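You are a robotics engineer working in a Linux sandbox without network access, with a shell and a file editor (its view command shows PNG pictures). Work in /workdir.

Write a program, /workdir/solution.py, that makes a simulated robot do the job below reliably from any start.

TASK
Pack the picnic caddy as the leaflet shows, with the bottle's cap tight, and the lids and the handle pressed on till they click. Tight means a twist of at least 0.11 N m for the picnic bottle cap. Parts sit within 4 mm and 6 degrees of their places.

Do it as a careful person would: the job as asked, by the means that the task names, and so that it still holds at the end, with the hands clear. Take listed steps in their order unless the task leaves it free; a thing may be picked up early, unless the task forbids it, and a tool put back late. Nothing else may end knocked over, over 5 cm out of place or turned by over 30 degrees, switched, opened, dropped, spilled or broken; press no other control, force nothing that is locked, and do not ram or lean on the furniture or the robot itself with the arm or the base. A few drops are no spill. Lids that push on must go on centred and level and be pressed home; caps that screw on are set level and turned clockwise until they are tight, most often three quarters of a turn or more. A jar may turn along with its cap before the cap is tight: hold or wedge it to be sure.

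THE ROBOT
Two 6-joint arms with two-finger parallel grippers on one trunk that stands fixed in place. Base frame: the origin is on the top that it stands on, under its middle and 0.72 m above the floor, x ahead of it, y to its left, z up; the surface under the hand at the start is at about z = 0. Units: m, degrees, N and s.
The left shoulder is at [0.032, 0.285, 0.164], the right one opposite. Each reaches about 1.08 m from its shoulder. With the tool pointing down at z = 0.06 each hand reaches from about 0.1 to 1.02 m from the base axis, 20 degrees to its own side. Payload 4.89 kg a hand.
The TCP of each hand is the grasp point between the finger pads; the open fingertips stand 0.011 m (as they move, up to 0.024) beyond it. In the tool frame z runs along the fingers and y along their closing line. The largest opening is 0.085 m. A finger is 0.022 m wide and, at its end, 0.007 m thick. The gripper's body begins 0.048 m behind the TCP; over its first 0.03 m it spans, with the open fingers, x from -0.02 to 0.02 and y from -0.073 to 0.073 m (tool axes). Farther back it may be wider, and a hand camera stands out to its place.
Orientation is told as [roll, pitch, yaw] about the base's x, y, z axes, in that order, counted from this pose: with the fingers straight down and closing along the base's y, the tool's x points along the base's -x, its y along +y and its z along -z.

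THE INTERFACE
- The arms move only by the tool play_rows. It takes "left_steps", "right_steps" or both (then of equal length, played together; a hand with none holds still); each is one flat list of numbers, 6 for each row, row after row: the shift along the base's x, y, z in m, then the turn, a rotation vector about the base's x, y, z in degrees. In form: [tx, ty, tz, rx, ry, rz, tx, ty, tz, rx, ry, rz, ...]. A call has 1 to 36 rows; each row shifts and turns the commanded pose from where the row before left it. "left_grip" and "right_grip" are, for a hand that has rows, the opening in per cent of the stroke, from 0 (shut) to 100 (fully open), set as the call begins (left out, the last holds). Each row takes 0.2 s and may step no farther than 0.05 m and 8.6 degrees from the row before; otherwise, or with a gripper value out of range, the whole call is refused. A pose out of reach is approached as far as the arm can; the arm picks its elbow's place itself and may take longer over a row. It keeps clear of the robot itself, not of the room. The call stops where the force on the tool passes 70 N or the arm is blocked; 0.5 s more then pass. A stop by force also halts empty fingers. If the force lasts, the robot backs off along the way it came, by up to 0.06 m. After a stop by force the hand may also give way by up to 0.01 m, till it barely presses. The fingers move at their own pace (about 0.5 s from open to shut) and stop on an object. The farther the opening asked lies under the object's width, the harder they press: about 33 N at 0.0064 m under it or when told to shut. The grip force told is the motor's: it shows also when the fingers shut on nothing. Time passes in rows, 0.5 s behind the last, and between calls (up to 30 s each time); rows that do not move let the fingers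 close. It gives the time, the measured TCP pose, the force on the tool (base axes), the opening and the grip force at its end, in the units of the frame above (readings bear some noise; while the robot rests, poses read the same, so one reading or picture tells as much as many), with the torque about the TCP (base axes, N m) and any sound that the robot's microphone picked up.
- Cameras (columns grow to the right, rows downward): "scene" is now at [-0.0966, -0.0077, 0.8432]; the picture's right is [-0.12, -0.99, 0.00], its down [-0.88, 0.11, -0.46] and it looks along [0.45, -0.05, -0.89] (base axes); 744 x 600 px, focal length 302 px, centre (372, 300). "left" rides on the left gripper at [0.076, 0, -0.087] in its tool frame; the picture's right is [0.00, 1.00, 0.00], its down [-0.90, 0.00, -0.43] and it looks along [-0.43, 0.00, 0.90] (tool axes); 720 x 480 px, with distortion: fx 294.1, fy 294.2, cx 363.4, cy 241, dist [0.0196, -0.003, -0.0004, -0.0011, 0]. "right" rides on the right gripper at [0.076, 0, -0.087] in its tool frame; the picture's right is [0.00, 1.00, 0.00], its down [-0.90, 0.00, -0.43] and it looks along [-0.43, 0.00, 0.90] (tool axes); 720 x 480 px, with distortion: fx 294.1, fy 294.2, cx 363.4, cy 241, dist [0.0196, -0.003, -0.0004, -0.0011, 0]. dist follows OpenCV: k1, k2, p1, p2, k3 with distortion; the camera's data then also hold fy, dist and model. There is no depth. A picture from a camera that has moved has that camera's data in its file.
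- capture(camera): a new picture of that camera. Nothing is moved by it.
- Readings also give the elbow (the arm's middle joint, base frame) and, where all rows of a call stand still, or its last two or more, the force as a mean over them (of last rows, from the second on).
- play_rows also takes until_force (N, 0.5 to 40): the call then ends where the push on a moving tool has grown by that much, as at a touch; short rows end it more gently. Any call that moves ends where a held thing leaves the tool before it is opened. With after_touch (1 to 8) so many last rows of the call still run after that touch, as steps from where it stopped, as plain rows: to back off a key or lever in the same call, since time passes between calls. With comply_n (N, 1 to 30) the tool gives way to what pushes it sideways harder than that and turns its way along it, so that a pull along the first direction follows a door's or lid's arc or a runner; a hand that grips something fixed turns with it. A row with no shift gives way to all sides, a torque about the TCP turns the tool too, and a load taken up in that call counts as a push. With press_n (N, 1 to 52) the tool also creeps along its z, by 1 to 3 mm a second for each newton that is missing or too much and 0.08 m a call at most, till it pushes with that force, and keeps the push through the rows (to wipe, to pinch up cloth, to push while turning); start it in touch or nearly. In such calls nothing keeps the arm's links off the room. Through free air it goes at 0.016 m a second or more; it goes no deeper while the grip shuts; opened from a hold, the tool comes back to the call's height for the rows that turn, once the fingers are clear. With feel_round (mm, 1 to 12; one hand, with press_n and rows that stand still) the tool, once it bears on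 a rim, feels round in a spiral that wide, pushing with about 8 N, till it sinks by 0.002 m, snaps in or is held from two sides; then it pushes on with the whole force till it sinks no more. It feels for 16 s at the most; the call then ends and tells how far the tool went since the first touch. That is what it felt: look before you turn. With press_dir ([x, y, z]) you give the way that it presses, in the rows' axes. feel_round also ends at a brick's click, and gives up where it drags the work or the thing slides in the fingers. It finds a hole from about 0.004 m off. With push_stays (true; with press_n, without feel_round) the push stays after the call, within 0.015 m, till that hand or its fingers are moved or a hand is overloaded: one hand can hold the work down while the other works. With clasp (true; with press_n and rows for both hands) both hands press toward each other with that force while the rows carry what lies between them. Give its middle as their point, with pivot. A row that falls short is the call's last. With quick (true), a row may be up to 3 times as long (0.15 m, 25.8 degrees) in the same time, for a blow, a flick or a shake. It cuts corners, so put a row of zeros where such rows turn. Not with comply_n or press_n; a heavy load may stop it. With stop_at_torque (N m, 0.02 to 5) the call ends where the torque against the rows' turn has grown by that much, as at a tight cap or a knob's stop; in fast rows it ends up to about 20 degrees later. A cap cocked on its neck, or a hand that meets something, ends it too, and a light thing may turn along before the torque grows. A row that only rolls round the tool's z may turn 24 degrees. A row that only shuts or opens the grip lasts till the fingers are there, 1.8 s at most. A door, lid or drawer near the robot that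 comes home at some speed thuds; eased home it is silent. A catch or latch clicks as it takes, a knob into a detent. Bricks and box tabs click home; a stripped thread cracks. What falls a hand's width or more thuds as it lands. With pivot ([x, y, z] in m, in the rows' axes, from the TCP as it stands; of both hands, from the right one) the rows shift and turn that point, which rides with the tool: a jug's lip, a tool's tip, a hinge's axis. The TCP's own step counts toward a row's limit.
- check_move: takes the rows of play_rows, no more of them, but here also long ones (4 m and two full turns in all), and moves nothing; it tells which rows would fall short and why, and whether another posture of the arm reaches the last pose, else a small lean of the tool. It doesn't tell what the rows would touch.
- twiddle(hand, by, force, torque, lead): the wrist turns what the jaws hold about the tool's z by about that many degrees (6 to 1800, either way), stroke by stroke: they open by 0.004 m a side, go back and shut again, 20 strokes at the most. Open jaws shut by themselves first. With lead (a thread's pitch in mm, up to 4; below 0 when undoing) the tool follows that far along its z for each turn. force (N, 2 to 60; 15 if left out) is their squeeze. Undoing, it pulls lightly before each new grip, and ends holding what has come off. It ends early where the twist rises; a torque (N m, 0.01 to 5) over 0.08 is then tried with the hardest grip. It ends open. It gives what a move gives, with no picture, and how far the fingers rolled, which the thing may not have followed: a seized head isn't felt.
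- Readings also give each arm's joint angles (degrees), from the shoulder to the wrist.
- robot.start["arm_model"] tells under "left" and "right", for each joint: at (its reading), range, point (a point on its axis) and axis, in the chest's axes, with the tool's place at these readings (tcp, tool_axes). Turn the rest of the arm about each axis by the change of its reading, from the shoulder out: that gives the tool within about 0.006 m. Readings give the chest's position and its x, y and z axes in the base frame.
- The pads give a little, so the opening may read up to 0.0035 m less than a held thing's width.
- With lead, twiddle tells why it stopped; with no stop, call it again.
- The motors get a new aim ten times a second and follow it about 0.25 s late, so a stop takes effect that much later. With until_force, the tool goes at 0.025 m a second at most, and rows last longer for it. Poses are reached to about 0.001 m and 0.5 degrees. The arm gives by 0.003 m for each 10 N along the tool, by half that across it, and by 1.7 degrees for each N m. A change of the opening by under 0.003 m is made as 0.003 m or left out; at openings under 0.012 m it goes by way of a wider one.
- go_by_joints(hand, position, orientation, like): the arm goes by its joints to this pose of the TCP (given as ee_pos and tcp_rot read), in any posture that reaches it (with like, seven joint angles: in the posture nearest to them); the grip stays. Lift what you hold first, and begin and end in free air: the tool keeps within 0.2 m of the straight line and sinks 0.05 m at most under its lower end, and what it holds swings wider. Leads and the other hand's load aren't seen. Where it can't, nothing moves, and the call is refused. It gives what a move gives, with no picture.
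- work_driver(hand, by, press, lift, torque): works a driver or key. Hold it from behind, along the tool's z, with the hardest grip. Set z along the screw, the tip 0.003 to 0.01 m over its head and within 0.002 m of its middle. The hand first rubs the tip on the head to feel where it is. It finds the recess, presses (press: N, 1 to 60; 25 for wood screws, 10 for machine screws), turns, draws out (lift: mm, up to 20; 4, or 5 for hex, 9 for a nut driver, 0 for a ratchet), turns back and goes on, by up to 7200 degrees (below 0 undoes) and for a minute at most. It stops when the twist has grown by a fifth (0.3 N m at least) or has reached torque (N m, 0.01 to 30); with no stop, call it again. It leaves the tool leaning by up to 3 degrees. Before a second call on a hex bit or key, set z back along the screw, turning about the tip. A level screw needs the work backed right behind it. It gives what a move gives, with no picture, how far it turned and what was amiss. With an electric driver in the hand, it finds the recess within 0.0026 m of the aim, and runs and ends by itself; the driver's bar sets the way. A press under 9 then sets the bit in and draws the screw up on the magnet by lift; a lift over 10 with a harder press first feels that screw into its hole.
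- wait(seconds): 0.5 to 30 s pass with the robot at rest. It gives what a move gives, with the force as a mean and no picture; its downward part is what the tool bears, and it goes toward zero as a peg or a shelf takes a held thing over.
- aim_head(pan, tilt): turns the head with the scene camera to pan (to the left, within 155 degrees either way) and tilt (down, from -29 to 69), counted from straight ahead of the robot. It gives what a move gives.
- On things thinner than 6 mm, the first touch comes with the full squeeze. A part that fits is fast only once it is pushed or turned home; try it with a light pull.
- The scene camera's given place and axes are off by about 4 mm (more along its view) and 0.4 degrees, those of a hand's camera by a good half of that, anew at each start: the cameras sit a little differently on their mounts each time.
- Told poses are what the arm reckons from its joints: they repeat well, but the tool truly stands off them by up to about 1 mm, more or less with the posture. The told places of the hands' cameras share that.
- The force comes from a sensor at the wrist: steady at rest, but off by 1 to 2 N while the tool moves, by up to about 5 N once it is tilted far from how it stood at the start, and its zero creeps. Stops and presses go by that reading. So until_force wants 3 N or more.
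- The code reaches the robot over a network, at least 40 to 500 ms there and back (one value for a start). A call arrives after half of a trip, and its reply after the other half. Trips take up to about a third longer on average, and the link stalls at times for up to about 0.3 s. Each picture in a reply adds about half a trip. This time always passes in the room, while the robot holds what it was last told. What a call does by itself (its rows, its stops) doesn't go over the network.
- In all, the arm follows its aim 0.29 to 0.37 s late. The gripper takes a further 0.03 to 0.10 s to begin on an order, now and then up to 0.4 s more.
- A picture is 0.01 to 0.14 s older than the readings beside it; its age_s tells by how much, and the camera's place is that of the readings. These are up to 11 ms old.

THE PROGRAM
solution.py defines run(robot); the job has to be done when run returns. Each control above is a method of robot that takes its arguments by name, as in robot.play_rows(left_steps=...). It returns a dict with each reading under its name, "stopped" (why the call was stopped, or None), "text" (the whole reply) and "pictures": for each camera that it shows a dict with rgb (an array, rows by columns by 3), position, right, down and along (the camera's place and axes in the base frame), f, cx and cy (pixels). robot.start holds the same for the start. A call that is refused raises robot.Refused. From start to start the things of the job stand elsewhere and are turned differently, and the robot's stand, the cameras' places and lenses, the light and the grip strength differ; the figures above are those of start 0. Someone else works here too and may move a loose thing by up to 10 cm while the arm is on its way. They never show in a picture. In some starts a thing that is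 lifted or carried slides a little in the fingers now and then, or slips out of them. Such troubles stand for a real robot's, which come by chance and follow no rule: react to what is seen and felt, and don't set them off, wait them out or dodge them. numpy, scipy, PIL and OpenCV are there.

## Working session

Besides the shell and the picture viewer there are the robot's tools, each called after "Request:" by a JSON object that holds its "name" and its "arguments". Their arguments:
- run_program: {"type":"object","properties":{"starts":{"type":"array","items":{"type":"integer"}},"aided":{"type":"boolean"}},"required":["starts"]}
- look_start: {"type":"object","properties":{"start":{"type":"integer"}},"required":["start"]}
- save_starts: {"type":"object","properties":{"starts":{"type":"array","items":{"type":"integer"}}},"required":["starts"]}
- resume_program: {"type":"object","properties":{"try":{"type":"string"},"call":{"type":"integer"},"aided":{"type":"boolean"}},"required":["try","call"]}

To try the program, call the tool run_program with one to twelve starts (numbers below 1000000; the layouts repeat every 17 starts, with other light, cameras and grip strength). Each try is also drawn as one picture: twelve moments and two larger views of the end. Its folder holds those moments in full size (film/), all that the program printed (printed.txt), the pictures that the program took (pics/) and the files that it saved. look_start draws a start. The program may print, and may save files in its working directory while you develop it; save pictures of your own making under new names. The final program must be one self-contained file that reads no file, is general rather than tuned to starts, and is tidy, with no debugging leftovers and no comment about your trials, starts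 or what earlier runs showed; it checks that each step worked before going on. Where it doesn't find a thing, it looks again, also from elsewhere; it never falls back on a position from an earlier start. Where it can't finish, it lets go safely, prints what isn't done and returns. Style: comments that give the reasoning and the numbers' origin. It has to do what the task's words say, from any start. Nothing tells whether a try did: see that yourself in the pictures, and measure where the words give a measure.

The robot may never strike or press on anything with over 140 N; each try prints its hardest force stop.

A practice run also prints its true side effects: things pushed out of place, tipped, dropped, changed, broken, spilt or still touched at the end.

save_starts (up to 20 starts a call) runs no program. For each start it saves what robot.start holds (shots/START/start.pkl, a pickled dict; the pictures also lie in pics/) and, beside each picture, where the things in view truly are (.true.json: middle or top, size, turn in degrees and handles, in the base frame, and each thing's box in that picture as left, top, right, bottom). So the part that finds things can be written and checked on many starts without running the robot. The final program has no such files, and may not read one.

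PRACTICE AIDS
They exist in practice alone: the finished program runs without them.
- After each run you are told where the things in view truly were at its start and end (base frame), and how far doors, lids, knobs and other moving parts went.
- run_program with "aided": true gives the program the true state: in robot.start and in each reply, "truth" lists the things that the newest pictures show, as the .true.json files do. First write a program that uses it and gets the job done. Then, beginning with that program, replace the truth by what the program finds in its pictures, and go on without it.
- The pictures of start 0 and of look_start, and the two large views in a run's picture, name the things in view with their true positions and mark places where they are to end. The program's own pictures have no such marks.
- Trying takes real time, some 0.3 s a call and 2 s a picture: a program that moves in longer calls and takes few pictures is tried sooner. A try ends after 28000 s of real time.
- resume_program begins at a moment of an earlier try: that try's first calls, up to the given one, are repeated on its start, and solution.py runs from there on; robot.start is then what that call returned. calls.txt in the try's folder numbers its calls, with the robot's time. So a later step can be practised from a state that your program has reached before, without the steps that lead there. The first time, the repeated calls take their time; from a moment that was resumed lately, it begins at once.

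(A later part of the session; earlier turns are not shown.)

```bash
cd /workdir && cat src/50_see.py src/60_find.py
```

```text
# ======================================================================================
# Pictures
# ======================================================================================
class Camera:
    """What is learnt about one hand's camera: its true seat on the mount and its colour cast."""

    def __init__(self):
        self.seat = np.eye(4)
        self.greys = []

    def balanced(self, rgb):
        """The picture scaled so that the grey table reads 1 in every channel."""
        sample = rgb[::6, ::6].reshape(-1, 3) + 1.0
        grey = sample[(sample.min(1) > 45) & (sample.max(1) < 1.35 * sample.min(1))]
        level = np.median(grey if len(grey) > 200 else sample, axis=0)
        if len(grey) > 200 or not self.greys:
            self.greys.append(level / level.mean())
        return (rgb / (np.median(self.greys, axis=0) * level.mean())).astype(np.float32)


# Colours as ranges of log(red / green) and log(green / blue), wide enough for shade and gloss.
COLOURS = {"green": ((-0.7, -0.04), (0.16, 2.5)), "orange": ((0.34, 2.5), (0.1, 2.5)),
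           "yellow": ((0.05, 0.42), (0.45, 2.5)), "cream": ((0.0, 0.24), (0.045, 0.3)),
           "olive": ((-0.5, 0.02), (0.14, 2.5)),
           "steel": ((-0.09, 0.07), (-0.1, 0.06)), "paper": ((-0.03, 0.14), (-0.04, 0.14))}
COLOUR_OF = {"caddy": "orange", "handle": "orange", "spoon": "yellow", "cap": "cream", "beaker": "cream",
             "leaflet": "paper", "fork": "olive", **dict.fromkeys(TUBS, "steel"),
             **dict.fromkeys(("bottle", "gift box") + LIDS, "green")}


class View:
    """A hand camera's picture, with all that is needed to lay a model over it."""

    def __init__(self, camera, picture, tool, opening, capsules):
        self.camera, self.lens = camera, picture
        axes = np.stack([picture["right"], picture["down"], picture["along"]], 1)
        self.told = frame(picture["position"], Rotation.from_matrix(axes).as_matrix())
        self.rgb = camera.balanced(picture["rgb"])
        self.size = np.array(self.rgb.shape[1::-1])
        self.cache = {}
        self.free_depth = self.paint_robot(tool, opening, capsules)

    @property
    def pose(self):
        return self.told @ self.camera.seat

    def project(self, points, pose=None):
        """Pixels and depths of points in the base frame (OpenCV's lens model)."""
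        pose = self.pose if pose is None else pose
        x, y, depth = np.moveaxis((points - pose[:3, 3]) @ pose[:3, :3], -1, 0)
        x, y = x / np.maximum(depth, 0.01), y / np.maximum(depth, 0.01)
        k1, k2, p1, p2, _ = self.lens["dist"]
        r2 = np.minimum(x * x + y * y, 3.0)  # far outside the picture the polynomial would fold back
        scale = 1 + r2 * (k1 + k2 * r2)
        column = self.lens["f"] * (x * scale + 2 * p1 * x * y + p2 * (r2 + 2 * x * x)) + self.lens["cx"]
        row = self.lens["fy"] * (y * scale + 2 * p2 * x * y + p1 * (r2 + 2 * y * y)) + self.lens["cy"]
        return np.stack([column, row], -1), depth

    def paint_robot(self, tool, opening, capsules):
        """For each pixel, how far the camera sees before the robot itself is in the way."""
        free = np.full(self.rgb.shape[:2], 9.0, np.float32)
        balls = [(*self.project(middle), radius) for ends, radius in capsules
                 for middle in np.linspace(*ends, int(np.linalg.norm(ends[1] - ends[0]) / 0.03) + 2)]
        for pixel, depth, radius in sorted(balls, key=lambda ball: -ball[1]):
            if depth > 0.1 and abs(pixel).max() < 1500:
                cv2.circle(free, pixel.astype(int), int(1.1 * self.lens["f"] * radius / depth), depth, -1)
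        pads, rest = gripper_boxes(opening)
        for box in pads + rest[:2] + [((-0.02, 0.02), (-0.075, 0.075), (-0.06, -0.048))]:
            corners = apply(tool, list(itertools.product(*box)))
            hull = cv2.convexHull(self.project(corners, self.told)[0].astype(np.int32))
            cv2.fillConvexPoly(free, hull, 0)
            cv2.polylines(free, [hull], True, 0, 15)  # the camera's seat is a few pixels off
        free[:4], free[-4:], free[:, :4], free[:, -4:] = 0, 0, 0, 0
        return free

    def without(self, things):
        """This view with the known things blanked out, so that they cannot pass for others."""
        view = copy.copy(self)
        view.free_depth = self.free_depth.copy()
        for thing in things:
            for solid in thing.shape if thing.kind in COLOUR_OF else ():
                pixels, depths = self.project(apply(thing.pose, solid.skin()))
                if (depths > 0.03).any():
                    hull = cv2.convexHull(pixels[depths > 0.03].astype(np.int32))
                    cv2.fillConvexPoly(view.free_depth, hull, 0)
                    cv2.polylines(view.free_depth, [hull], True, 0, 5)
        return view

    def at(self, image, pixels):
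        column, row = np.moveaxis(np.clip(pixels + 0.5, 0, self.size - 1).astype(int), -1, 0)
        return image[row, column]

    def shows(self, pixels, depths):
        return (depths > 0.03) & (depths < self.at(self.free_depth, pixels))

    def coloured(self, kind, spread=0):
        """Where the picture has this kind of thing's colour within spread pixels, from 0 to 1."""
        key = COLOUR_OF[kind], spread
        if key not in self.cache:
            log = np.log(cv2.GaussianBlur(self.rgb, (0, 0), 1.0) + 0.04)  # the offset calms dark grain
            mask = cv2.inRange(-np.diff(log, axis=2), *np.array(COLOURS[key[0]]).T)
            mask = cv2.dilate(cv2.GaussianBlur(mask, (0, 0), 1.0), np.ones((2 * spread + 1,) * 2))
            self.cache[key] = (mask / 255).astype(np.float16)
        return self.cache[key]

    def edges(self, blur):
        """The edges' direction within about blur pixels, as the cosine and sine of twice the
        normal's angle. Their length saturates, so that a faint rim counts like a bold one."""
        if blur not in self.cache:
            smooth = cv2.GaussianBlur(self.rgb, (0, 0), 0.7)
            across, down = (cv2.Sobel(smooth, -1, *order, scale=1 / 8) for order in ((1, 0), (0, 1)))
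            xx, yy, xy = (cv2.GaussianBlur((a * b).mean(2), (0, 0), blur)
                          for a, b in ((across, across), (down, down), (across, down)))
            grain = 3 * np.median(xx + yy) + 1e-4
            self.cache[blur] = (np.dstack([xx - yy, 2 * xy]) / (xx + yy + grain)[..., None]).astype(np.float16)
        return self.cache[blur]


# ======================================================================================
# Laying a thing's outline over the pictures
# ======================================================================================
def ring_edge(middle, radius, cap, count, hollow=False):
    """Rows (point, tangent, the normals of the two faces that meet) along a round edge."""
    angles = 2 * np.pi * (np.arange(count) + 0.5) / count
    out = np.stack([np.cos(angles), np.sin(angles), 0 * angles], 1)
    return np.stack([middle + radius * out, np.cross(UP, out), cap + 0 * out, -out if hollow else out], 1)


def straight_edge(start, end, first, second):
    """The same along a straight edge; its corners are left out."""
    count = int(np.clip(np.linalg.norm(end - start) / 0.005, 1, 14))
    points = start + (end - start) * (np.arange(count)[:, None] + 0.7) / (count + 0.4)
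    return np.stack([points, *(unit(v) + 0 * points for v in (end - start, first, second))], 1)


def square_edges(solid, middle=(0, 0, 0), hollow=False):
    """The edges of a square solid: up its corners and round its two ends. Of a hole, its mouth."""
    signs = np.array([[1, 1], [-1, 1], [-1, -1], [1, -1]])
    corners = middle + np.array([np.c_[signs * (x, y), np.full(4, z)]
                                 for x, y, z in zip(solid.half_x, solid.half_y, solid.z)])
    following = np.roll(corners, -1, axis=1)
    faces = np.cross(following[:-1] - corners[:-1], corners[1:] - corners[:-1]) * (-1 if hollow else 1)
    edges = [straight_edge(corners[-1, i], following[-1, i], UP, faces[-1, i]) for i in range(4)]
    if not hollow:
        edges += [straight_edge(corners[0, i], following[0, i], -UP, faces[0, i]) for i in range(4)]
        edges += [straight_edge(corners[level, i], corners[level + 1, i], faces[level, i - 1], faces[level, i])
                  for level in range(len(faces)) for i in range(4)]
    return edges


RIM_INSIDE = {"beaker": 0.0243, "bottle": 0.0135}  # radii of the mouths that have a broad rim


@functools.cache
def sharp_edges(kind):
    edges = []
    for solid in SHAPES[kind]:
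        if solid.is_round:
            edges += [ring_edge(solid.z[0] * UP, solid.half_x[0], -UP, 20)]
            if solid is SHAPES[kind][-1]:
                edges += [ring_edge(solid.z[-1] * UP, solid.half_x[-1], UP, 48)]
        else:
            edges += square_edges(solid)
    if kind in RIM_INSIDE:
        edges += [ring_edge(SHAPES[kind][-1].z[-1] * UP, RIM_INSIDE[kind], UP, 32, hollow=True)]
    if kind == "caddy":
        for x, y, radius in WELLS.values():
            edges += [ring_edge([x * MM, y * MM, CADDY_TOP], radius * MM, UP, 32, hollow=True)]
        for x, y, half_x, half_y in SLOTS.values():
            edges += square_edges(block(half_x, half_y, -1, 0), [x * MM, y * MM, CADDY_TOP], hollow=True)
    return np.concatenate(edges)


def outline(kind, eyes, step=1):
    """A thing's edges as seen from eyes (N x 3, in its own frame): points, tangents, directions
    into the thing (N x S x 3 each) and whether each faces the eye."""
    point, tangent, first, second = sharp_edges(kind)[::step].transpose(1, 0, 2)
    sight = eyes[:, None] - point
    faces = np.array([(sight * first).sum(-1), (sight * second).sum(-1)]) > 0
    # The edges of a flat part lie too close together to be told apart, but for its contour.
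    facing = faces[0] ^ faces[1] if kind in FLAT else faces[0] | faces[1]
    pieces = [(point + 0 * sight, tangent + 0 * sight, -first - second + 0 * sight, facing)]
    for solid in SHAPES[kind]:
        if solid.is_round:  # a round side has its edge where the line of sight grazes it
            count = max(int(np.ptp(solid.z) / 0.007 / step), 1)
            z = np.tile(solid.z[0] + np.ptp(solid.z) * (np.arange(count) + 0.5) / count, 2)
            radius = np.interp(z, solid.z, solid.half_x)
            slope = (np.interp(z + 1e-5, solid.z, solid.half_x) - radius) / 1e-5
            cosine = (radius + slope * (eyes[:, 2:] - z)) / np.maximum(np.hypot(eyes[:, :1], eyes[:, 1:2]), 1e-6)
            angle = np.arctan2(eyes[:, 1:2], eyes[:, :1]) + np.repeat([1, -1], count) * np.arccos(cosine.clip(-1, 1))
            out = np.stack([np.cos(angle), np.sin(angle), 0 * angle], -1)
            pieces.append((radius[:, None] * out + z[:, None] * UP, slope[:, None] * out + UP, -out, abs(cosine) < 0.9))
    return [np.concatenate(part, axis=1) for part in zip(*pieces)]


def drawn(view, kind, poses, step=1):
    """The outline of a thing at each of the poses in a view: its points in the thing's frame,
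    their pixels, the outward normals in the picture and whether each can show."""
    eyes = ((view.pose[:3, 3] - poses[:, :3, 3])[:, None] @ poses[:, :3, :3])[:, 0]
    points, tangents, inward, facing = outline(kind, eyes, step)
    pixels, depths = view.project(carried(poses, points))
    along = unit(view.project(carried(poses, points + 1e-4 * tangents))[0] - pixels)
    # Seen from the eye, the thing lies on this side of its edge.
    side = np.sign((np.cross(points - eyes[:, None], tangents) * inward).sum(-1))
    normals = side[..., None] * np.stack([along[..., 1], -along[..., 0]], -1)
    return points, pixels, normals, facing & view.shows(pixels, depths)


def rough_scores(kind, poses, views, blur, step):
    """For many poses, the share of the outline that has an edge nearby and the colour within."""
    hits, counts = np.zeros(len(poses)), np.zeros(len(poses))
    for view in views:
        pixels, depths = view.project(carried(poses, [[0, 0, SHAPES[kind][-1].z[-1] / 2]])[:, 0])
        framed = np.flatnonzero((depths > 0.05) & (depths < 0.75) & (abs(pixels / view.size - 0.5) < 0.6).all(1))
        for batch in np.array_split(framed, len(framed) // 3000 + 1):
            _, pixels, normals, seen = drawn(view, kind, poses[batch], step)
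            x, y = np.moveaxis(normals, -1, 0)
            edge = view.at(view.edges(blur), pixels)
            match = (edge[..., 0] * (x * x - y * y) + edge[..., 1] * 2 * x * y).clip(-0.3, 1)
            hits[batch] += (seen * match * view.at(view.coloured(kind, blur), pixels - blur * normals)).sum(1)
            counts[batch] += seen.sum(1)
    return hits / (counts + 40 / step)  # the added count keeps a glimpse from scoring high


def hidden(points, eye, things):
    """Whether the line of sight to each point passes through one of the things."""
    reach = np.r_[0.003, 0.006, np.arange(0.01, 0.1, 0.005), np.arange(0.1, 0.4, 0.01)]
    sight = eye - points
    rays = points[:, None] + np.minimum(reach, np.linalg.norm(sight, axis=1)[:, None])[..., None] * unit(sight)[:, None]
    return np.any([(thing.distance(rays, 0.0) < -0.0006).any(1) for thing in things], axis=0)


def find_edges(view, kind, pixels, normals, reach):
    """Looks along each normal, up to reach pixels, for an edge with the thing's colour within.
    Gives how far out it lies and how sure it is (0 to 1)."""
    offsets = np.arange(-reach - 1, reach + 1.1, 0.5)
    line = pixels[:, None] + offsets[:, None] * normals[:, None]
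    beside = normals[:, None, ::-1] * [1, -1]
    profile = np.mean([cv2.remap(view.rgb, (line + side * beside).astype(np.float32), None, cv2.INTER_CUBIC)
                       for side in (-1, 0, 1)], axis=0)
    slope = np.sqrt(((profile[:, 2:] - profile[:, :-2]) ** 2).mean(2))
    before, here, after = slope[:, :-2], slope[:, 1:-1], slope[:, 2:]
    offsets = offsets[2:-2]
    colour, beyond = (view.at(view.coloured(kind), line[:, 2:-2] + side * normals[:, None]) for side in (-1.5, 1.5))
    if kind in FLAT:  # its other side is within reach too; there the colour lies beyond the edge
        colour = colour * (colour >= beyond)
    # A step of 5 % of the table's brightness in one pixel stands well clear of the grain.
    sure = (here >= before) & (here > after)
    sure = sure * here ** 2 / (here ** 2 + 0.035 ** 2) * np.minimum(0.15 + 1.5 * colour, 1)
    best = (sure * here ** 0.3 * np.exp(-0.5 * (offsets / reach) ** 2)).argmax(1)
    before, here, after, sure = (values[np.arange(len(best)), best] for values in (before, here, after, sure))
    return offsets[best] + 0.25 * ((after - before) / np.maximum(2 * here - before - after, 1e-9)).clip(-1, 1), sure


def nudge(change):
    """A small change of pose from shifts in mm and turns in degrees."""
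    return frame(change[:3] * MM, Rotation.from_rotvec(change[3:], degrees=True).as_matrix())


SEAT_DOUBT = np.array([2.5, 2.5, 2.5, 0.3, 0.3, 0.3])  # mm and degrees, as the task tells


def fit(thing, views, things, doubt, reaches=(4, 2, 1.5), basis=None, calibrate=False):
    """The pose, near the thing's own, at which its outline lies best on the edges in the views.
    Doubt tells how far it may be off (mm, degrees) along and about the axes of the basis, its own
    by default. With calibrate, the seat of the views' camera is fitted too. Also gives the share
    of the visible outline that then lies on an edge, and the number of visible points."""
    basis = thing.pose if basis is None else basis
    within = np.linalg.inv(basis) @ thing.pose
    doubt = np.r_[doubt, SEAT_DOUBT * calibrate]
    free = np.flatnonzero(doubt)
    change = np.zeros(12)
    others = [other for other in things if other is not thing]

    def pose_of(change):
        return basis @ nudge(change[:6]) @ within

    def misses(change):
        pose, seat = pose_of(change), nudge(change[6:])
        return np.concatenate([((view.project(apply(pose, points), view.pose @ seat)[0] - found) * normals).sum(1)
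                               for view, points, normals, found, _ in matches])

    for reach in reaches:
        pose, matches = pose_of(change), []
        for view in views:
            points, _, normals, seen = (part[0] for part in drawn(view, thing.kind, pose[None]))
            if seen.sum() >= 4:
                seen[seen] = ~hidden(apply(pose, points[seen]), view.pose[:3, 3], others + [Thing(thing.kind, pose)])
            if seen.sum() >= 4:
                pixels = view.project(apply(pose, points[seen]), view.pose @ nudge(change[6:]))[0]
                offsets, sure = find_edges(view, thing.kind, pixels, normals[seen], reach)
                matches.append((view, points[seen], normals[seen], pixels + offsets[:, None] * normals[seen], sure))
        if not matches:
            return thing.pose, 0.0, 0
        sure = np.concatenate([match[-1] for match in matches])
        miss = misses(change)
        slopes = np.stack([(misses(change + 0.01 * np.eye(12)[i]) - miss) / 0.01 for i in free], 1)
        step = np.zeros(len(free))
        for scale in np.geomspace(reach, reach / 4, 5):  # stray edges lose their weight by and by
            weights = sure / (1 + ((miss + slopes @ step) / scale) ** 2) ** 2
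            prior = doubt[free] ** -2.0
            step = -np.linalg.solve(slopes.T * weights @ slopes + np.diag(prior),
                                    slopes.T * weights @ miss + prior * change[free])
        change[free] += step
    share = (sure * np.exp(-0.5 * (misses(change) / 0.8) ** 2)).mean()
    if calibrate:
        views[0].camera.seat = views[0].camera.seat @ nudge(change[6:])
    return pose_of(change), share, len(sure)


# ======================================================================================
# Finding things on the table
# ======================================================================================
TABLE = np.array([[-0.1, -0.9], [0.85, 0.9]])  # corners of what the arms can reach and see
RACK_FLOOR = 0.005  # flat parts stand so high in their racks


def resting_pose(kind, lying):
    """The pose of a thing that stands or lies with its middle over the origin."""
    thing = Thing(kind, np.eye(4))
    if not lying:
        return frame(RACK_FLOOR * UP * (kind in FLAT))
    axes = rot_y(90) @ rot_z(90)
    return frame(max(solid.half_y.max() for solid in thing.shape) * UP - thing.height / 2 * axes[:, 2], axes)


def placed(rest, spots):
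    """The resting pose at each of the spots (x, y, yaw)."""
    poses = np.tile(np.eye(4), (len(spots), 1, 1))
    poses[:, :3, :3] = Rotation.from_euler("z", spots[:, 2:], degrees=True).as_matrix()
    poses[:, :2, 3] = spots[:, :2]
    return poses @ rest


def rack_of(part):
    return Thing("rack", frame(part.pose[:3, 3] * [1, 1, 0], rot_z(yaw_of(part.pose))))


def settle(thing, views, things, doubt=6.0, reaches=(4, 2, 1.5)):
    """Fits a thing that rests on the table or, with some play, in its rack."""
    lying = lean_of(thing.pose) > 45
    racked = thing.kind in FLAT and not lying
    lean = 1.5 * racked
    turn = 0.0 if thing.is_round and not lying else doubt
    basis = frame(thing.middle if lying else thing.pose[:3, 3])
    return fit(thing, views, things + [rack_of(thing)] * racked, [doubt, doubt, 0, lean, lean, turn], reaches, basis)


def candidates(kind, lying, views, things, region):
    """Where in the region a thing of this kind may rest, as (score, thing), from a coarse grid
    of spots, a finer one round the best of these and a fit at the best of those."""
    rest = resting_pose(kind, lying)
    model = Thing(kind, rest)
    step = np.clip(model.bound / 9, 0.007, 0.02)
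    grid = np.stack(np.meshgrid(*(np.arange(low, high, step) for low, high in region.T)), -1).reshape(-1, 2)
    middles = np.c_[grid, np.full(len(grid), model.middle[2])]
    votes, seen = np.zeros(len(grid)), np.zeros(len(grid))
    for view in views:
        pixels, depths = view.project(middles)
        shows = view.shows(pixels, depths) & (depths < 0.75)
        votes += shows * view.at(view.coloured(kind, 4), pixels)
        seen += shows
    free = np.all([thing.distance(middles) > 0.008 for thing in things if thing.kind != "rack"] + [seen > 0], axis=0)
    grid = grid[free & (votes > 0.55 * seen)]
    if len(grid) == 0:
        return []
    turning = lying or not model.is_round
    extent = np.linalg.norm(apply(rest, model.skin)[:, :2], axis=1).max()
    turn = min(np.degrees(step / extent), 20) if turning else 360.0
    # Of a part that looks the same from behind, the side toward the robot is taken as its front.
    yaws = np.arange(-180, 180 if lying or kind == "caddy" else 0, turn)
    spots = np.array([(x, y, yaw) for x, y in grid for yaw in yaws])
    blur = 3 if step < 0.012 else 6
    spots = spots[np.argsort(-rough_scores(kind, placed(rest, spots), views, blur, 4))[:120]]
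    around = np.array(list(itertools.product((-1, 0, 1), (-1, 0, 1), (-1, 0, 1) if turning else (0,))))
    spots = (spots[:, None] + around * [step, step, turn] / 3).reshape(-1, 3)
    scores = rough_scores(kind, placed(rest, spots), views, blur // 2 + 1, 2)
    found = []
    while len(found) < 5 and scores.max() > 0.15:
        best = spots[scores.argmax()]
        thing = Thing(kind, placed(rest, best[None])[0])
        thing.pose, share, count = settle(thing, views, things, reaches=(blur + 2, 3, 2, 1.5))
        found.append((share * count / (count + 0.5 * len(sharp_edges(kind))), thing))
        scores[(np.linalg.norm(spots[:, :2] - best[:2], axis=1) < 0.02) & (abs(wrap(spots[:, 2] - best[2])) < 90)] = 0
    return found


def overlap(first, second):
    points = np.vstack([apply(first.pose, first.skin), first.middle])
    return second.distance(points).min() < -0.003 or first.distance(second.middle[None]).min() < 0


# Things that can be taken for one another compete; the boldest come first and explain away
# edges that would mislead the search for the faint steel tubs.
RIVALS = [("caddy",), ("gift box",), ("leaflet",), ("bottle",), ("handle",), ("spoon",), ("fork",),
          ("beaker", "cap"), LIDS, TUBS]
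LEAST_SCORE = 0.3


def search(wanted, views, things, lying=False, region=TABLE):
    """Looks for things of the wanted kinds (a list, with repeats) and gives those it finds."""
    wanted, found = list(wanted), []
    for kinds in RIVALS:
        if not set(kinds) & set(wanted):
            continue
        rest = [view.without(things + found) for view in views]
        offers = [offer for kind in kinds if kind in wanted
                  for offer in candidates(kind, lying, rest, things + found, region)]
        if DEBUG: DEBUG(offers)
        for score, thing in sorted(offers, key=lambda offer: -offer[0]):
            solid = [other for other in things + found if other.kind != "rack"]
            if score > LEAST_SCORE and thing.kind in wanted and not any(overlap(thing, other) for other in solid):
                wanted.remove(thing.kind)
                found.append(thing)
    return found
DEBUG=None
```

```bash
cd /workdir && cat src/70_arms.py src/80_table.py dev/hook.py dev/exp1.py build.py
```

```text
# ======================================================================================
# Driving the robot
# ======================================================================================
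class Setback(Exception):
    """Something went otherwise than planned; the step is begun afresh from what is then seen."""


class Arms:
    """The robot's controls in terms of poses and paths, with its latest readings."""

    def __init__(self, robot):
        self.robot, self.readings = robot, robot.start
        self.cameras = {hand: Camera() for hand in HANDS}

    def call(self, control, **arguments):
        self.readings = getattr(self.robot, control)(**arguments)
        return self.readings

    def joints(self, hand):
        return np.delete(self.readings[hand + "_joint angles"], 2)  # the third reading is a dummy

    def tool(self, hand):
        turn = Rotation.from_euler("xyz", self.readings[hand + "_tcp_rot"], degrees=True)
        return frame(self.readings[hand + "_ee_pos"], turn.as_matrix() @ TOOL_DOWN)

    def opening(self, hand):
        return self.readings[hand + "_grip_width"]

    def capsules(self, hand):
        """The rest of the robot, as it now stands in this hand's way."""
        return POST + arm_capsules(OTHER[hand], self.joints(OTHER[hand]))

    def rows(self, hand, rows, opening=None, **options):
        """Plays rows of steps and tells why they were stopped, if they were."""
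        if opening is not None:
            options[hand + "_grip"] = float(np.clip(100 * opening / STROKE, 0, 100))
        reply = self.call("play_rows", **{hand + "_steps": np.ravel(rows).tolist()}, **options)
        return reply["stopped"] or ("out of reach" if "out of reach" in reply["text"] else None)

    def through(self, hand, poses, opening=None, **options):
        """Takes the tool through the poses, one a row, and lets it come to rest."""
        for batch in np.array_split(poses, np.arange(35, len(poses), 35)):
            stops = np.array([self.tool(hand), *batch, batch[-1]])
            turns = Rotation.from_matrix(stops[1:, :3, :3] @ stops[:-1, :3, :3].transpose(0, 2, 1))
            stopped = self.rows(hand, np.c_[np.diff(stops[:, :3, 3], axis=0), turns.as_rotvec(degrees=True)],
                                opening, **options)
            if stopped:
                return stopped
        return None

    def straight(self, hand, goal, step=0.012, opening=None, **options):
        """Takes the tool to the goal in a straight line, in steps of at most that length."""
        start = self.tool(hand)
        shift, turn = goal[:3, 3] - start[:3, 3], Rotation.from_matrix(goal[:3, :3] @ start[:3, :3].T)
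        count = int(max(np.linalg.norm(shift) / step, np.degrees(turn.magnitude()) / 3)) + 1
        poses = [frame(start[:3, 3] + share * shift, (turn ** share).as_matrix() @ start[:3, :3])
                 for share in np.arange(1, count + 1) / count]
        return self.through(hand, poses, opening, **options)

    def follow(self, sweep, path):
        """Plays a path of joint angles: at 0.2 m/s in the open, and down to a third of that where
        room is tight, because the arm lags behind its rows and so cuts corners."""
        if abs(path[-1] - path[0]).max() < 0.5:
            return
        poses = arm_chain(sweep.hand, path)[0]
        turns = Rotation.from_matrix(poses[1:, :3, :3] @ poses[:-1, :3, :3].transpose(0, 2, 1)).magnitude()
        rows = np.max([np.linalg.norm(np.diff(poses[:, :3, 3], axis=0), axis=1) / 0.04, np.degrees(turns) / 7,
                       abs(np.diff(path, axis=0)).max(1) / 9], axis=0)
        tight = 1 - sweep.slack(path).min(1).clip(0) / sweep.AMPLE
        clock = np.r_[0, np.cumsum(rows * (1 + tight[1:] + tight[:-1]))]
        middles = np.arange(np.ceil(clock[-1]) + 2) + 0.5
        ticks = np.cumsum(np.minimum(np.minimum(middles, middles[::-1]) / 2, 1))  # eased over two rows at each end
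        ticks *= clock[-1] / ticks[-1]
        joints = np.stack([np.interp(ticks, clock, angles) for angles in path.T], 1)
        stopped = self.through(sweep.hand, arm_chain(sweep.hand, joints)[0])
        if stopped:
            raise Setback(f"the {sweep.hand} arm was stopped on its way: {stopped}")

    def set_opening(self, hand, opening):
        self.rows(hand, np.zeros((2, 6)), opening)

    def look(self, hand):
        picture = self.robot.capture(camera=hand)["pictures"][hand]
        own = arm_capsules(hand, self.joints(hand))[:4]
        return View(self.cameras[hand], picture, self.tool(hand), self.opening(hand), self.capsules(hand) + own)


# ======================================================================================
# Keeping track of what is on the table
# ======================================================================================
PARTS = ["bottle", "cap", "beaker", "beaker", "spoon", "fork", *TUBS, *LIDS, "handle"]  # in the leaflet's order
TALL = ["caddy", "gift box", "leaflet", "bottle", "handle", "spoon", "fork"]
LOOKOUT = 0.37  # a hand so high clears the leaflet, the tallest thing, by 0.09 m


class Table:
    """Where the things are, as far as the cameras have shown, and how to get about among them."""

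    def __init__(self, arms):
        self.arms = arms
        self.loose = []  # whatever stands by itself
        self.packed = {}  # part: its pose in the caddy's frame
        self.fixtures = []  # racks and the wall

    @property
    def things(self):
        return self.loose + list(self.packed) + self.fixtures

    @property
    def caddy(self):
        return next((thing for thing in self.loose if thing.kind == "caddy"), None)

    def move_caddy(self, pose):
        self.caddy.pose = pose
        for part, seat in self.packed.items():
            part.pose = pose @ seat

    def missing(self, kinds):
        """Those of the kinds, with their repeats, that are not accounted for."""
        known = collections.Counter(thing.kind for thing in self.things)
        return list((collections.Counter(kinds) - known).elements())

    def sweep(self, hand, load=None):
        """The judge of this hand's postures; the load is a part that it holds."""
        skin = None if load is None else apply(np.linalg.inv(self.arms.tool(hand)) @ load.pose, load.skin)
        things = [thing for thing in self.things if thing is not load]
        return Sweep(hand, things, self.arms.capsules(hand), self.arms.opening(hand), skin)

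    def go(self, hand, joints, load=None):
        """Moves the arm to these joint angles if there is a free way, and tells whether it did."""
        sweep = self.sweep(hand, load)
        if not np.isfinite(sweep.strain([joints])[0]):
            return False
        path = sweep.route(self.arms.joints(hand), joints, DETOURS)
        if path is None:
            return False
        held = None if load is None else np.linalg.inv(self.arms.tool(hand)) @ load.pose
        try:
            self.arms.follow(sweep, path)
        finally:
            if load is not None:
                load.pose = self.arms.tool(hand) @ held
        return True

    def park(self, hand):
        """Folds the arm up out of the way, turned outward if there is room for its shoulder."""
        turn, roll = self.arms.joints(hand)[[0, 5]]
        return any(self.go(hand, posture(to, PARK_REACH, PARK_HEIGHT, roll))
                   for to in (min(turn, -20), min(turn, 0), turn))

    def look_round(self, hand, turn, reach, rolls):
        """Views from the lookout height, with the wrist rolled to each of these angles."""
        if abs(self.arms.joints(hand)[5] - rolls[-1]) < abs(self.arms.joints(hand)[5] - rolls[0]):
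            rolls = rolls[::-1]
        return [self.arms.look(hand) for roll in rolls if self.go(hand, posture(turn, reach, LOOKOUT, roll))]

    def look_over(self, hand, spot, heights):
        """Views of a spot from above, from as many sides as there are heights."""
        base = (ARM_BASE * MIRROR[hand])[:2]
        away = spot[:2] - base
        spot = base + unit(away) * np.clip(np.linalg.norm(away), 0.3, 0.72)
        rolls = np.linspace(-120, 120, len(heights)) * (1 if self.arms.joints(hand)[5] < 0 else -1)
        views = []
        for height, roll in zip(heights, rolls):
            for z in (height, max(height + 0.1, LOOKOUT)):
                joints, reachable = solve_joints(hand, frame([*spot, z], TOOL_DOWN))
                if reachable[0] and self.go(hand, np.r_[joints[0, :5], roll]):
                    views.append(self.arms.look(hand))
                    break
        return views

    def take_in(self, kinds, views, region=TABLE):
        """Adds what the views show of the missing things of these kinds."""
        for lying in (False, True):
            wanted = [kind for kind in self.missing(kinds) if not lying or kind in PARTS]
            for thing in search(wanted, views, self.things, lying, region):
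                self.loose.append(thing)
                if thing.kind in FLAT and not lying:
                    self.fixtures.append(rack_of(thing))

    def first_survey(self):
        """Finds the tall things, learns how each camera sits, then finds all the rest."""
        for hand in HANDS:
            tool = self.arms.tool(hand)
            self.arms.straight(hand, shifted(tool, max(LOOKOUT - tool[2, 3], 0) * UP), 0.03, STROKE)
        # A swinging shoulder would knock the bottle or the cutlery over, so the arms keep their
        # first joint still until it is known where those stand.
        views = [view for hand in HANDS
                 for view in self.look_round(hand, self.arms.joints(hand)[0], 0.36, (-150, -50, 50, 150))]
        self.take_in(TALL, views)
        views += self.look_further(["caddy", "leaflet", "bottle", "spoon", "fork"], views)
        if self.caddy is None:
            raise Setback("the caddy is nowhere to be seen")
        for hand in sorted(HANDS, key=lambda hand: -self.arms.joints(hand)[0]):
            close = self.look_over(hand, self.caddy.middle, (0.14, 0.28, 0.2))
            own = [view for view in views if view.camera is self.arms.cameras[hand]] + close
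            self.caddy.pose = fit(self.caddy, own, self.things, [3, 3, 0, 0, 0, 1], (8, 5, 3, 2, 1.5, 1.5),
                                  calibrate=True)[0]
            views += close + self.look_round(hand, 0, 0.36, (-130, 0, 130))
        self.loose, self.fixtures = [], []
        self.take_in(TALL + PARTS[1:4] + PARTS[6:12], views)
        self.look_further(["caddy", "leaflet"] + PARTS, views)
        back = max(apply(thing.pose, thing.skin)[:, 0].max() for thing in self.things)
        self.fixtures.append(Thing("wall", frame([back + 0.02, 0, 0])))  # it is no nearer than this

    def look_further(self, kinds, views=()):
        """Looks from one place after another, those first that swing a shoulder least, until
        nothing of these kinds is missing. Gives the new views."""
        stations = [(hand, turn, reach) for hand in HANDS
                    for turn, reach in ((0, 0.36), (35, 0.4), (-35, 0.4), (10, 0.62), (-75, 0.36))]
        new = []
        while stations and self.missing(kinds):
            hand, turn, reach = min(stations, key=lambda at: abs(at[1] - self.arms.joints(at[0])[0]) + abs(at[1]) / 2)
            stations.remove((hand, turn, reach))
            more = self.look_round(hand, turn, reach, (-150, -50, 50, 150))
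            if more:
                new += more
                self.take_in(kinds, [*views, *new])
        return new
import pickle,time,re
KIND={'picnic caddy':'caddy','small picnic tub':'small tub','medium picnic tub':'medium tub','large picnic tub':'large tub','picnic bottle':'bottle','picnic beaker':'beaker','picnic fork':'fork','picnic spoon':'spoon','small tub lid':'small lid','medium tub lid':'medium lid','large tub lid':'large lid','picnic bottle cap':'cap','caddy handle':'handle','leaflet':'leaflet','picnic gift box':'gift box'}
np.set_printoptions(precision=2,suppress=True,linewidth=200)
LOG=open('log.txt','w'); SHOTS=[]; T0=time.time()
def log(*a): print(*a,file=LOG,flush=True)
class Spy:
    def __init__(s,r): s.r=r; s.start=r.start; s.Refused=r.Refused; s.n=0; s.last=r.start; s.truth=[]; s.tag=''
    def __getattr__(s,name):
        def f(**a):
            s.n+=1; r=getattr(s.r,name)(**a)
            if name=='capture':
                c=a['camera']; p=dict(r['pictures'][c]); p['rgb']=cv2.imencode('.png',p['rgb'])[1]
                s.truth=[dict(t,kind=KIND.get(t['name'])) for t in r.get('truth') or []]
                SHOTS.append(dict(cam=c,tag=s.tag,pic=p,state={k:v for k,v in s.last.items() if k not in('pictures','text','truth','arm_model')},truth=s.truth,n=s.n))
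                log(f'#{s.n} capture {c} shot{len(SHOTS)-1}')
            elif name!='check_move':
                s.last=r; h=a.get('hand') or ('left' if 'left_steps' in a else 'right')
                o={k:(round(v,3) if isinstance(v,float) else v) for k,v in a.items() if 'steps' not in k and k!='hand'}
                extra={k:v for k,v in r.items() if k not in s.start and k not in('truth','taken') and 'mean' not in k}
                log(f"#{s.n} t={r['time_s']:.0f} {name[:5]} {h[0]} n={len(a.get(h+'_steps',[]))//6} {o or ''} p={np.array(r[h+'_ee_pos'])*1000} F={np.array(r[h+'_force'])} T={np.array(r[h+'_ft_torque'])} w={r[h+'_grip_width']*1000:.1f}/{r[h+'_finger_force']:.0f}",r['stopped'] or '',extra or '')
                for l in r['text'].split('\n'):
                    if not re.match(r'(time_s|left_|right_|chest|head pan|truth)',l) and l.strip() and len(l)<400 and (not r['stopped'] or r['stopped'] not in l): log('     |',l)
            return r
        return f
_fit=fit
def fit(thing,views,things,doubt,*a,**k):
    r=_fit(thing,views,things,doubt,*a,**k)
    if len(views)==1 or k.get('calibrate'):
        B=k.get('basis') if k.get('basis') is not None else (a[1] if len(a)>1 else thing.pose)
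        m=apply(r[0],thing.height/2*UP); d=(m-thing.middle)@B[:3,:3]*1000
        rv=Rotation.from_matrix(r[0][:3,:3]@thing.pose[:3,:3].T).as_rotvec(degrees=True)@B[:3,:3]
        tr=[(m-np.array(t['centre']))*1000 for t in SPY.truth if t['kind']==thing.kind]
        if r[2]: log(f'     fit {thing.kind} d={d} r={rv} share={r[1]:.2f} n={r[2]}',f'err={min(tr,key=np.linalg.norm).round(1)}' if tr else '')
        if len(views)==1: SHOTS[-1].setdefault('fits',[]).append(dict(kind=thing.kind,before=thing.pose,after=r[0],doubt=doubt,basis=B,share=r[1],n=r[2])); SHOTS[-1]['seat']=views[0].camera.seat; SHOTS[-1]['things']=[(t.kind,t.pose) for t in things]
    return r
_run=run
def run(robot):
    global SPY
    SPY=Spy(robot)
    try: _run(SPY)
    finally:
        pickle.dump(dict(shots=SHOTS,truth=[]),open('data.pkl','wb')); print(f'calls {SPY.n} shots {len(SHOTS)} sim {SPY.last["time_s"]:.0f}s real {time.time()-T0:.0f}s')
def run(robot):
    arms=Arms(robot); table=Table(arms); table.first_survey()
    print('missing',table.missing(['caddy','leaflet','gift box']+PARTS))
    for t in table.loose: log(t.kind,t.middle*1000,round(yaw_of(t.pose),1),round(lean_of(t.pose),1))
    pickle.dump(dict(things=[(t.kind,t.pose) for t in table.things],seats={h:c.seat for h,c in arms.cameras.items()},greys={h:c.greys for h,c in arms.cameras.items()},n=robot.n),open('state.pkl','wb'))
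import glob,sys
s=''.join(open(f).read() for f in sorted(glob.glob('/workdir/src/*.py')))
for f in sys.argv[1:]: s+='\n\n'+open('/workdir/dev/'+f).read()
open('/workdir/solution.py','w').write(s); compile(s,'solution.py','exec'); print(len(s.split('\n')),'lines')
```

View /workdir/start0/pics/000_scene.png

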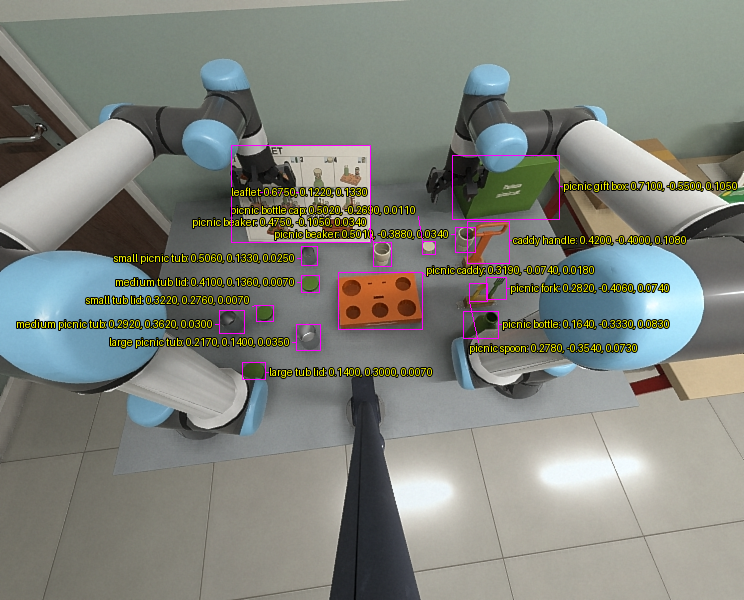

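```bash
cd /workdir && ls runs | tail -30; ls runs/009_start15; head -c 2500 runs/009_start15/printed.txt; cat dev/vis.py dev/lib.py dev/data.py dev/layouts.py; tail -25 runs/009_start15/log.txt | cut -c1-260
```

```text
002_start13
003_start0
004_start0
004_start12
005_start1
005_start2
005_start3
005_start4
005_start5
005_start6
005_start7
005_start8
005_start9
006_start10
006_start11
006_start13
006_start14
006_start15
006_start16
006_start17
006_start29
007_start1
008_start10
009_start12
009_start15
calls.txt
data.pkl
film
film.png
log.txt
pics
printed.txt
solution.py
state.pkl
missing []
calls 42 shots 20 sim 110s real 108s
from lib import *
def tool_of(st,h): return frame(st[h+'_ee_pos'],Rotation.from_euler('xyz',st[h+'_tcp_rot'],degrees=True).as_matrix()@TOOL_DOWN)
def mkview(s,cams):
    st=s['state']; h=s['cam']; q={a:np.delete(st[a+'_joint angles'],2) for a in HANDS}
    v=View(cams[h],s['pic'],tool_of(st,h),st[h+'_grip_width'],POST+arm_capsules(OTHER[h],q[OTHER[h]])+arm_capsules(h,q[h])[:4]); v.hand=h; v.raw=s['pic']['rgb']; return v
def survey_views(i):
    cams={h:Camera() for h in HANDS}
    return [mkview(s,cams) for s in load(RUNS[i])['shots'] if s['tag']=='survey' and s['cam']!='scene']
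def overlay(v,things,sc=2,crop=None,only=None,mask=True):
    im=np.clip(v.rgb*130,0,255).astype(np.uint8)
    if mask: im[v.free_depth<5]=im[v.free_depth<5]*0.7+[0,0,50]
    im=cv2.resize(im,None,fx=sc,fy=sc,interpolation=cv2.INTER_CUBIC)
    for t in (only or things):
        if t.kind not in COLOUR_OF: continue
        P,px,n,seen=(a[0] for a in drawn(v,t.kind,t.pose[None]))
        if seen.sum(): seen[seen]=~hidden(apply(t.pose,P[seen]),v.pose[:3,3],things)
        for p,m in zip(px[seen],n[seen]):
            a=(p+0.5)*sc-0.5; cv2.line(im,(a*16).astype(int),((a+4*m)*16).astype(int),(255,0,255),1,cv2.LINE_AA,4)
    if crop is not None:
        c,w,h=crop; p=(v.project(np.array(c))[0]*sc).astype(int); x=np.clip(p[0]-w//2,0,im.shape[1]-w); y=np.clip(p[1]-h//2,0,im.shape[0]-h); im=im[y:y+h,x:x+w]
    return im
if __name__=='__main__':
    i=int(sys.argv[1]); V=survey_views(i); T=true_things(truth(i)); C=[t for t in T if t.kind=='caddy'][0]
    for h in HANDS:
        t0=time.time(); P,s,n=fit(C,[v for v in V if v.hand==h],T,[10,10,0,0,0,3],(8,4,2,1.5),calibrate=True); print(h,P[:3,3],yaw_of(P),s,n,time.time()-t0)
    for t in T:
        if t.kind in COLOUR_OF:
            t0=time.time(); P,s,n=fit(t,V,T,[5,5,0,0,0,3]); r=rough_scores(t.kind,P[None],V,1.5,1)[0]
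            print(f'{t.kind:12s}',(P[:3,3]-t.pose[:3,3])*1000,f'{wrap(yaw_of(P)-yaw_of(t.pose)):.1f} share {s:.2f} n {n} rough {r:.2f} t {time.time()-t0:.2f}'); t.pose=P
    sheet([overlay(V[k],T) for k in (1,4)],1,'/tmp/a.png')
import sys,glob,time; sys.path.insert(0,'/workdir/dev')
for _f in sorted(glob.glob('/workdir/src/*.py')): exec(compile(open(_f).read(),_f,'exec'))
from data import *
from layouts import RUNS,KIND,truth
import pickle
np.set_printoptions(precision=3,suppress=True,linewidth=170)
def true_things(T):
    out=[]
    for t in T:
        k={'box':'gift box'}.get(t['kind'],t['kind']); c=np.array(t['centre'])
        R=rot_z(t['yaw'])
        if t['tilt']>45: R=rot_z(t['yaw']-90)@rot_y(90)
        th=Thing(k,frame(c,R)); th.pose=frame(c-R[:,2]*th.height/2,R); out.append(th)
        if k in FLAT: out.append(Thing('rack',frame(c*[1,1,0],R)))
    return out
import pickle,cv2,numpy as np,glob
def load(path):
    d=pickle.load(open(path+'/data.pkl','rb'))
    for s in d['shots']: s['pic']['rgb']=cv2.imdecode(s['pic']['rgb'],1)
    return d
def sheet(ims,cols,out,scale=1):
    H=max(i.shape[0] for i in ims); W=max(i.shape[1] for i in ims)
    ims=[cv2.copyMakeBorder(i if i.ndim==3 else cv2.cvtColor(i,cv2.COLOR_GRAY2RGB),0,H-i.shape[0],0,W-i.shape[1],0) for i in ims]
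    while len(ims)%cols: ims.append(ims[0]*0)
    m=np.vstack([np.hstack(ims[i:i+cols]) for i in range(0,len(ims),cols)])
    if scale!=1: m=cv2.resize(m,None,fx=scale,fy=scale,interpolation=cv2.INTER_AREA if scale<1 else cv2.INTER_CUBIC)
    cv2.imwrite(out,m[:,:,::-1])
import pickle,glob,json,numpy as np
from data import load
RUNS={i:(f'/workdir/runs/005_start{i}' if 1<=i<=9 else f'/workdir/runs/006_start{ {0:17,12:29}.get(i,i)}') for i in range(17)}
KIND={'picnic caddy':'caddy','small picnic tub':'small tub','medium picnic tub':'medium tub','large picnic tub':'large tub','picnic bottle':'bottle','picnic beaker':'beaker','picnic fork':'fork','picnic spoon':'spoon','small tub lid':'small lid','medium tub lid':'medium lid','large tub lid':'large lid','picnic bottle cap':'cap','caddy handle':'handle','leaflet':'leaflet','picnic gift box':'box'}
def truth(i):
    d=pickle.load(open(RUNS[i]+'/data.pkl','rb'))
    return [dict(t,kind=KIND[t['name']]) for t in d['truth'] if t['name'] in KIND]
if __name__=='__main__':
    import cv2
    from data import sheet
    ims=[]
    for i in range(17):
        im=np.full((330,520,3),255,np.uint8); f=lambda p:(int(260-p[1]*340),int(290-p[0]*340))
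        for y in(-.42,.42): cv2.circle(im,f((.06,y)),int(.075*340),(0,0,0),1); cv2.circle(im,f((.06,y)),int(.218*340),(200,200,200),1)
        cv2.circle(im,f((0,0)),17,(0,0,0),1)
        T=truth(i)
        for t in T:
            k=t['kind'];c=np.array(t['centre'][:2]);s=t['size']
            col={'caddy':(255,120,0),'bottle':(0,120,0),'beaker':(200,170,100),'cap':(200,0,200),'handle':(255,0,0)}.get(k,(0,200,0) if 'lid' in k else (90,90,90))
            if k in('caddy','leaflet','box','fork','spoon','handle') or t['tilt']>45:
                a=np.radians(t['yaw']);R=np.array([[np.cos(a),-np.sin(a)],[np.sin(a),np.cos(a)]])
                if t['tilt']>45: s=[.166,.056];R=np.eye(2)
                P=[c+R@(np.array(s[:2])/2*q) for q in((1,1),(1,-1),(-1,-1),(-1,1))]
                cv2.polylines(im,[np.array([f(p) for p in P])],True,col,1)
                if k=='caddy': cv2.circle(im,f(c+R@[-.08,.04]),9,(0,120,0),1)
            else: cv2.circle(im,f(c),int(s[0]*170),col,-1)
        cv2.putText(im,f'{i} n={len(T)}',(5,20),0,.6,(0,0,255),2); ims.append(im)
    sheet(ims,3,'/tmp/lay.png')
#37 t=99 play_ r n=10  p=[ 419.7 -285.9  370.5] F=[-0.6  0.7  0. ] T=[-0.11 -0.09 -0.01] w=85.1/0  {"right joints allow a turn about the tool's z of": [40.0, -300.0]}
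     | right joints allow a turn about the tool's z of: [40.0, -300.0]
#38 capture right shot17
#39 t=104 play_ r n=22  p=[ 420.8 -286.5  370.1] F=[-0.6  0.6  0.1] T=[-0.1 -0.1  0. ] w=85.1/0  {"right joints allow a turn about the tool's z of": [170.0, -170.0]}
     | right joints allow a turn about the tool's z of: [170.0, -170.0]
#40 capture right shot18
#41 t=110 play_ r n=22  p=[ 421.1 -286.3  369.7] F=[-0.1  0.4  0. ] T=[-0.06 -0.04  0.01] w=85.1/0  {"right joints allow a turn about the tool's z of": [300.0, -40.0]}
     | right joints allow a turn about the tool's z of: [300.0, -40.0]
#42 capture right shot19
caddy [ 287.94 -136.12   18.  ] 130.2 0.0
gift box [ 709.28 -550.68  105.  ] -86.0 0.0
leaflet [685.52 234.87 132.5 ] -88.4 0.0
bottle [505.3  -55.96  83.  ] -180.0 0.0
handle [ 418.99 -402.43  106.47] -91.7 1.4
spoon [ 276.79 -354.09   72.91] -91.8 3.0
fork [ 281.68 -406.02   73.48] -96.9 1.5
cap [ 348.41 -496.67   10.5 ] -180.0 0.0
beaker [ 507.54 -165.8    34.  ] -180.0 0.0
beaker [418.85  70.51  34.  ] -180.0 0.0
medium lid [175.62  94.49   6.5 ] -180.0 0.0
small lid [241.58 207.38   6.5 ] -180.0 0.0
large lid [232.3  440.68   6.5 ] -180.0 0.0
medium tub [400.4  171.38  30.  ] -180.0 0.0
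large tub [328.01 283.85  35.  ] -180.0 0.0
small tub [537.98 342.51  25.  ] -180.0 0.0
```

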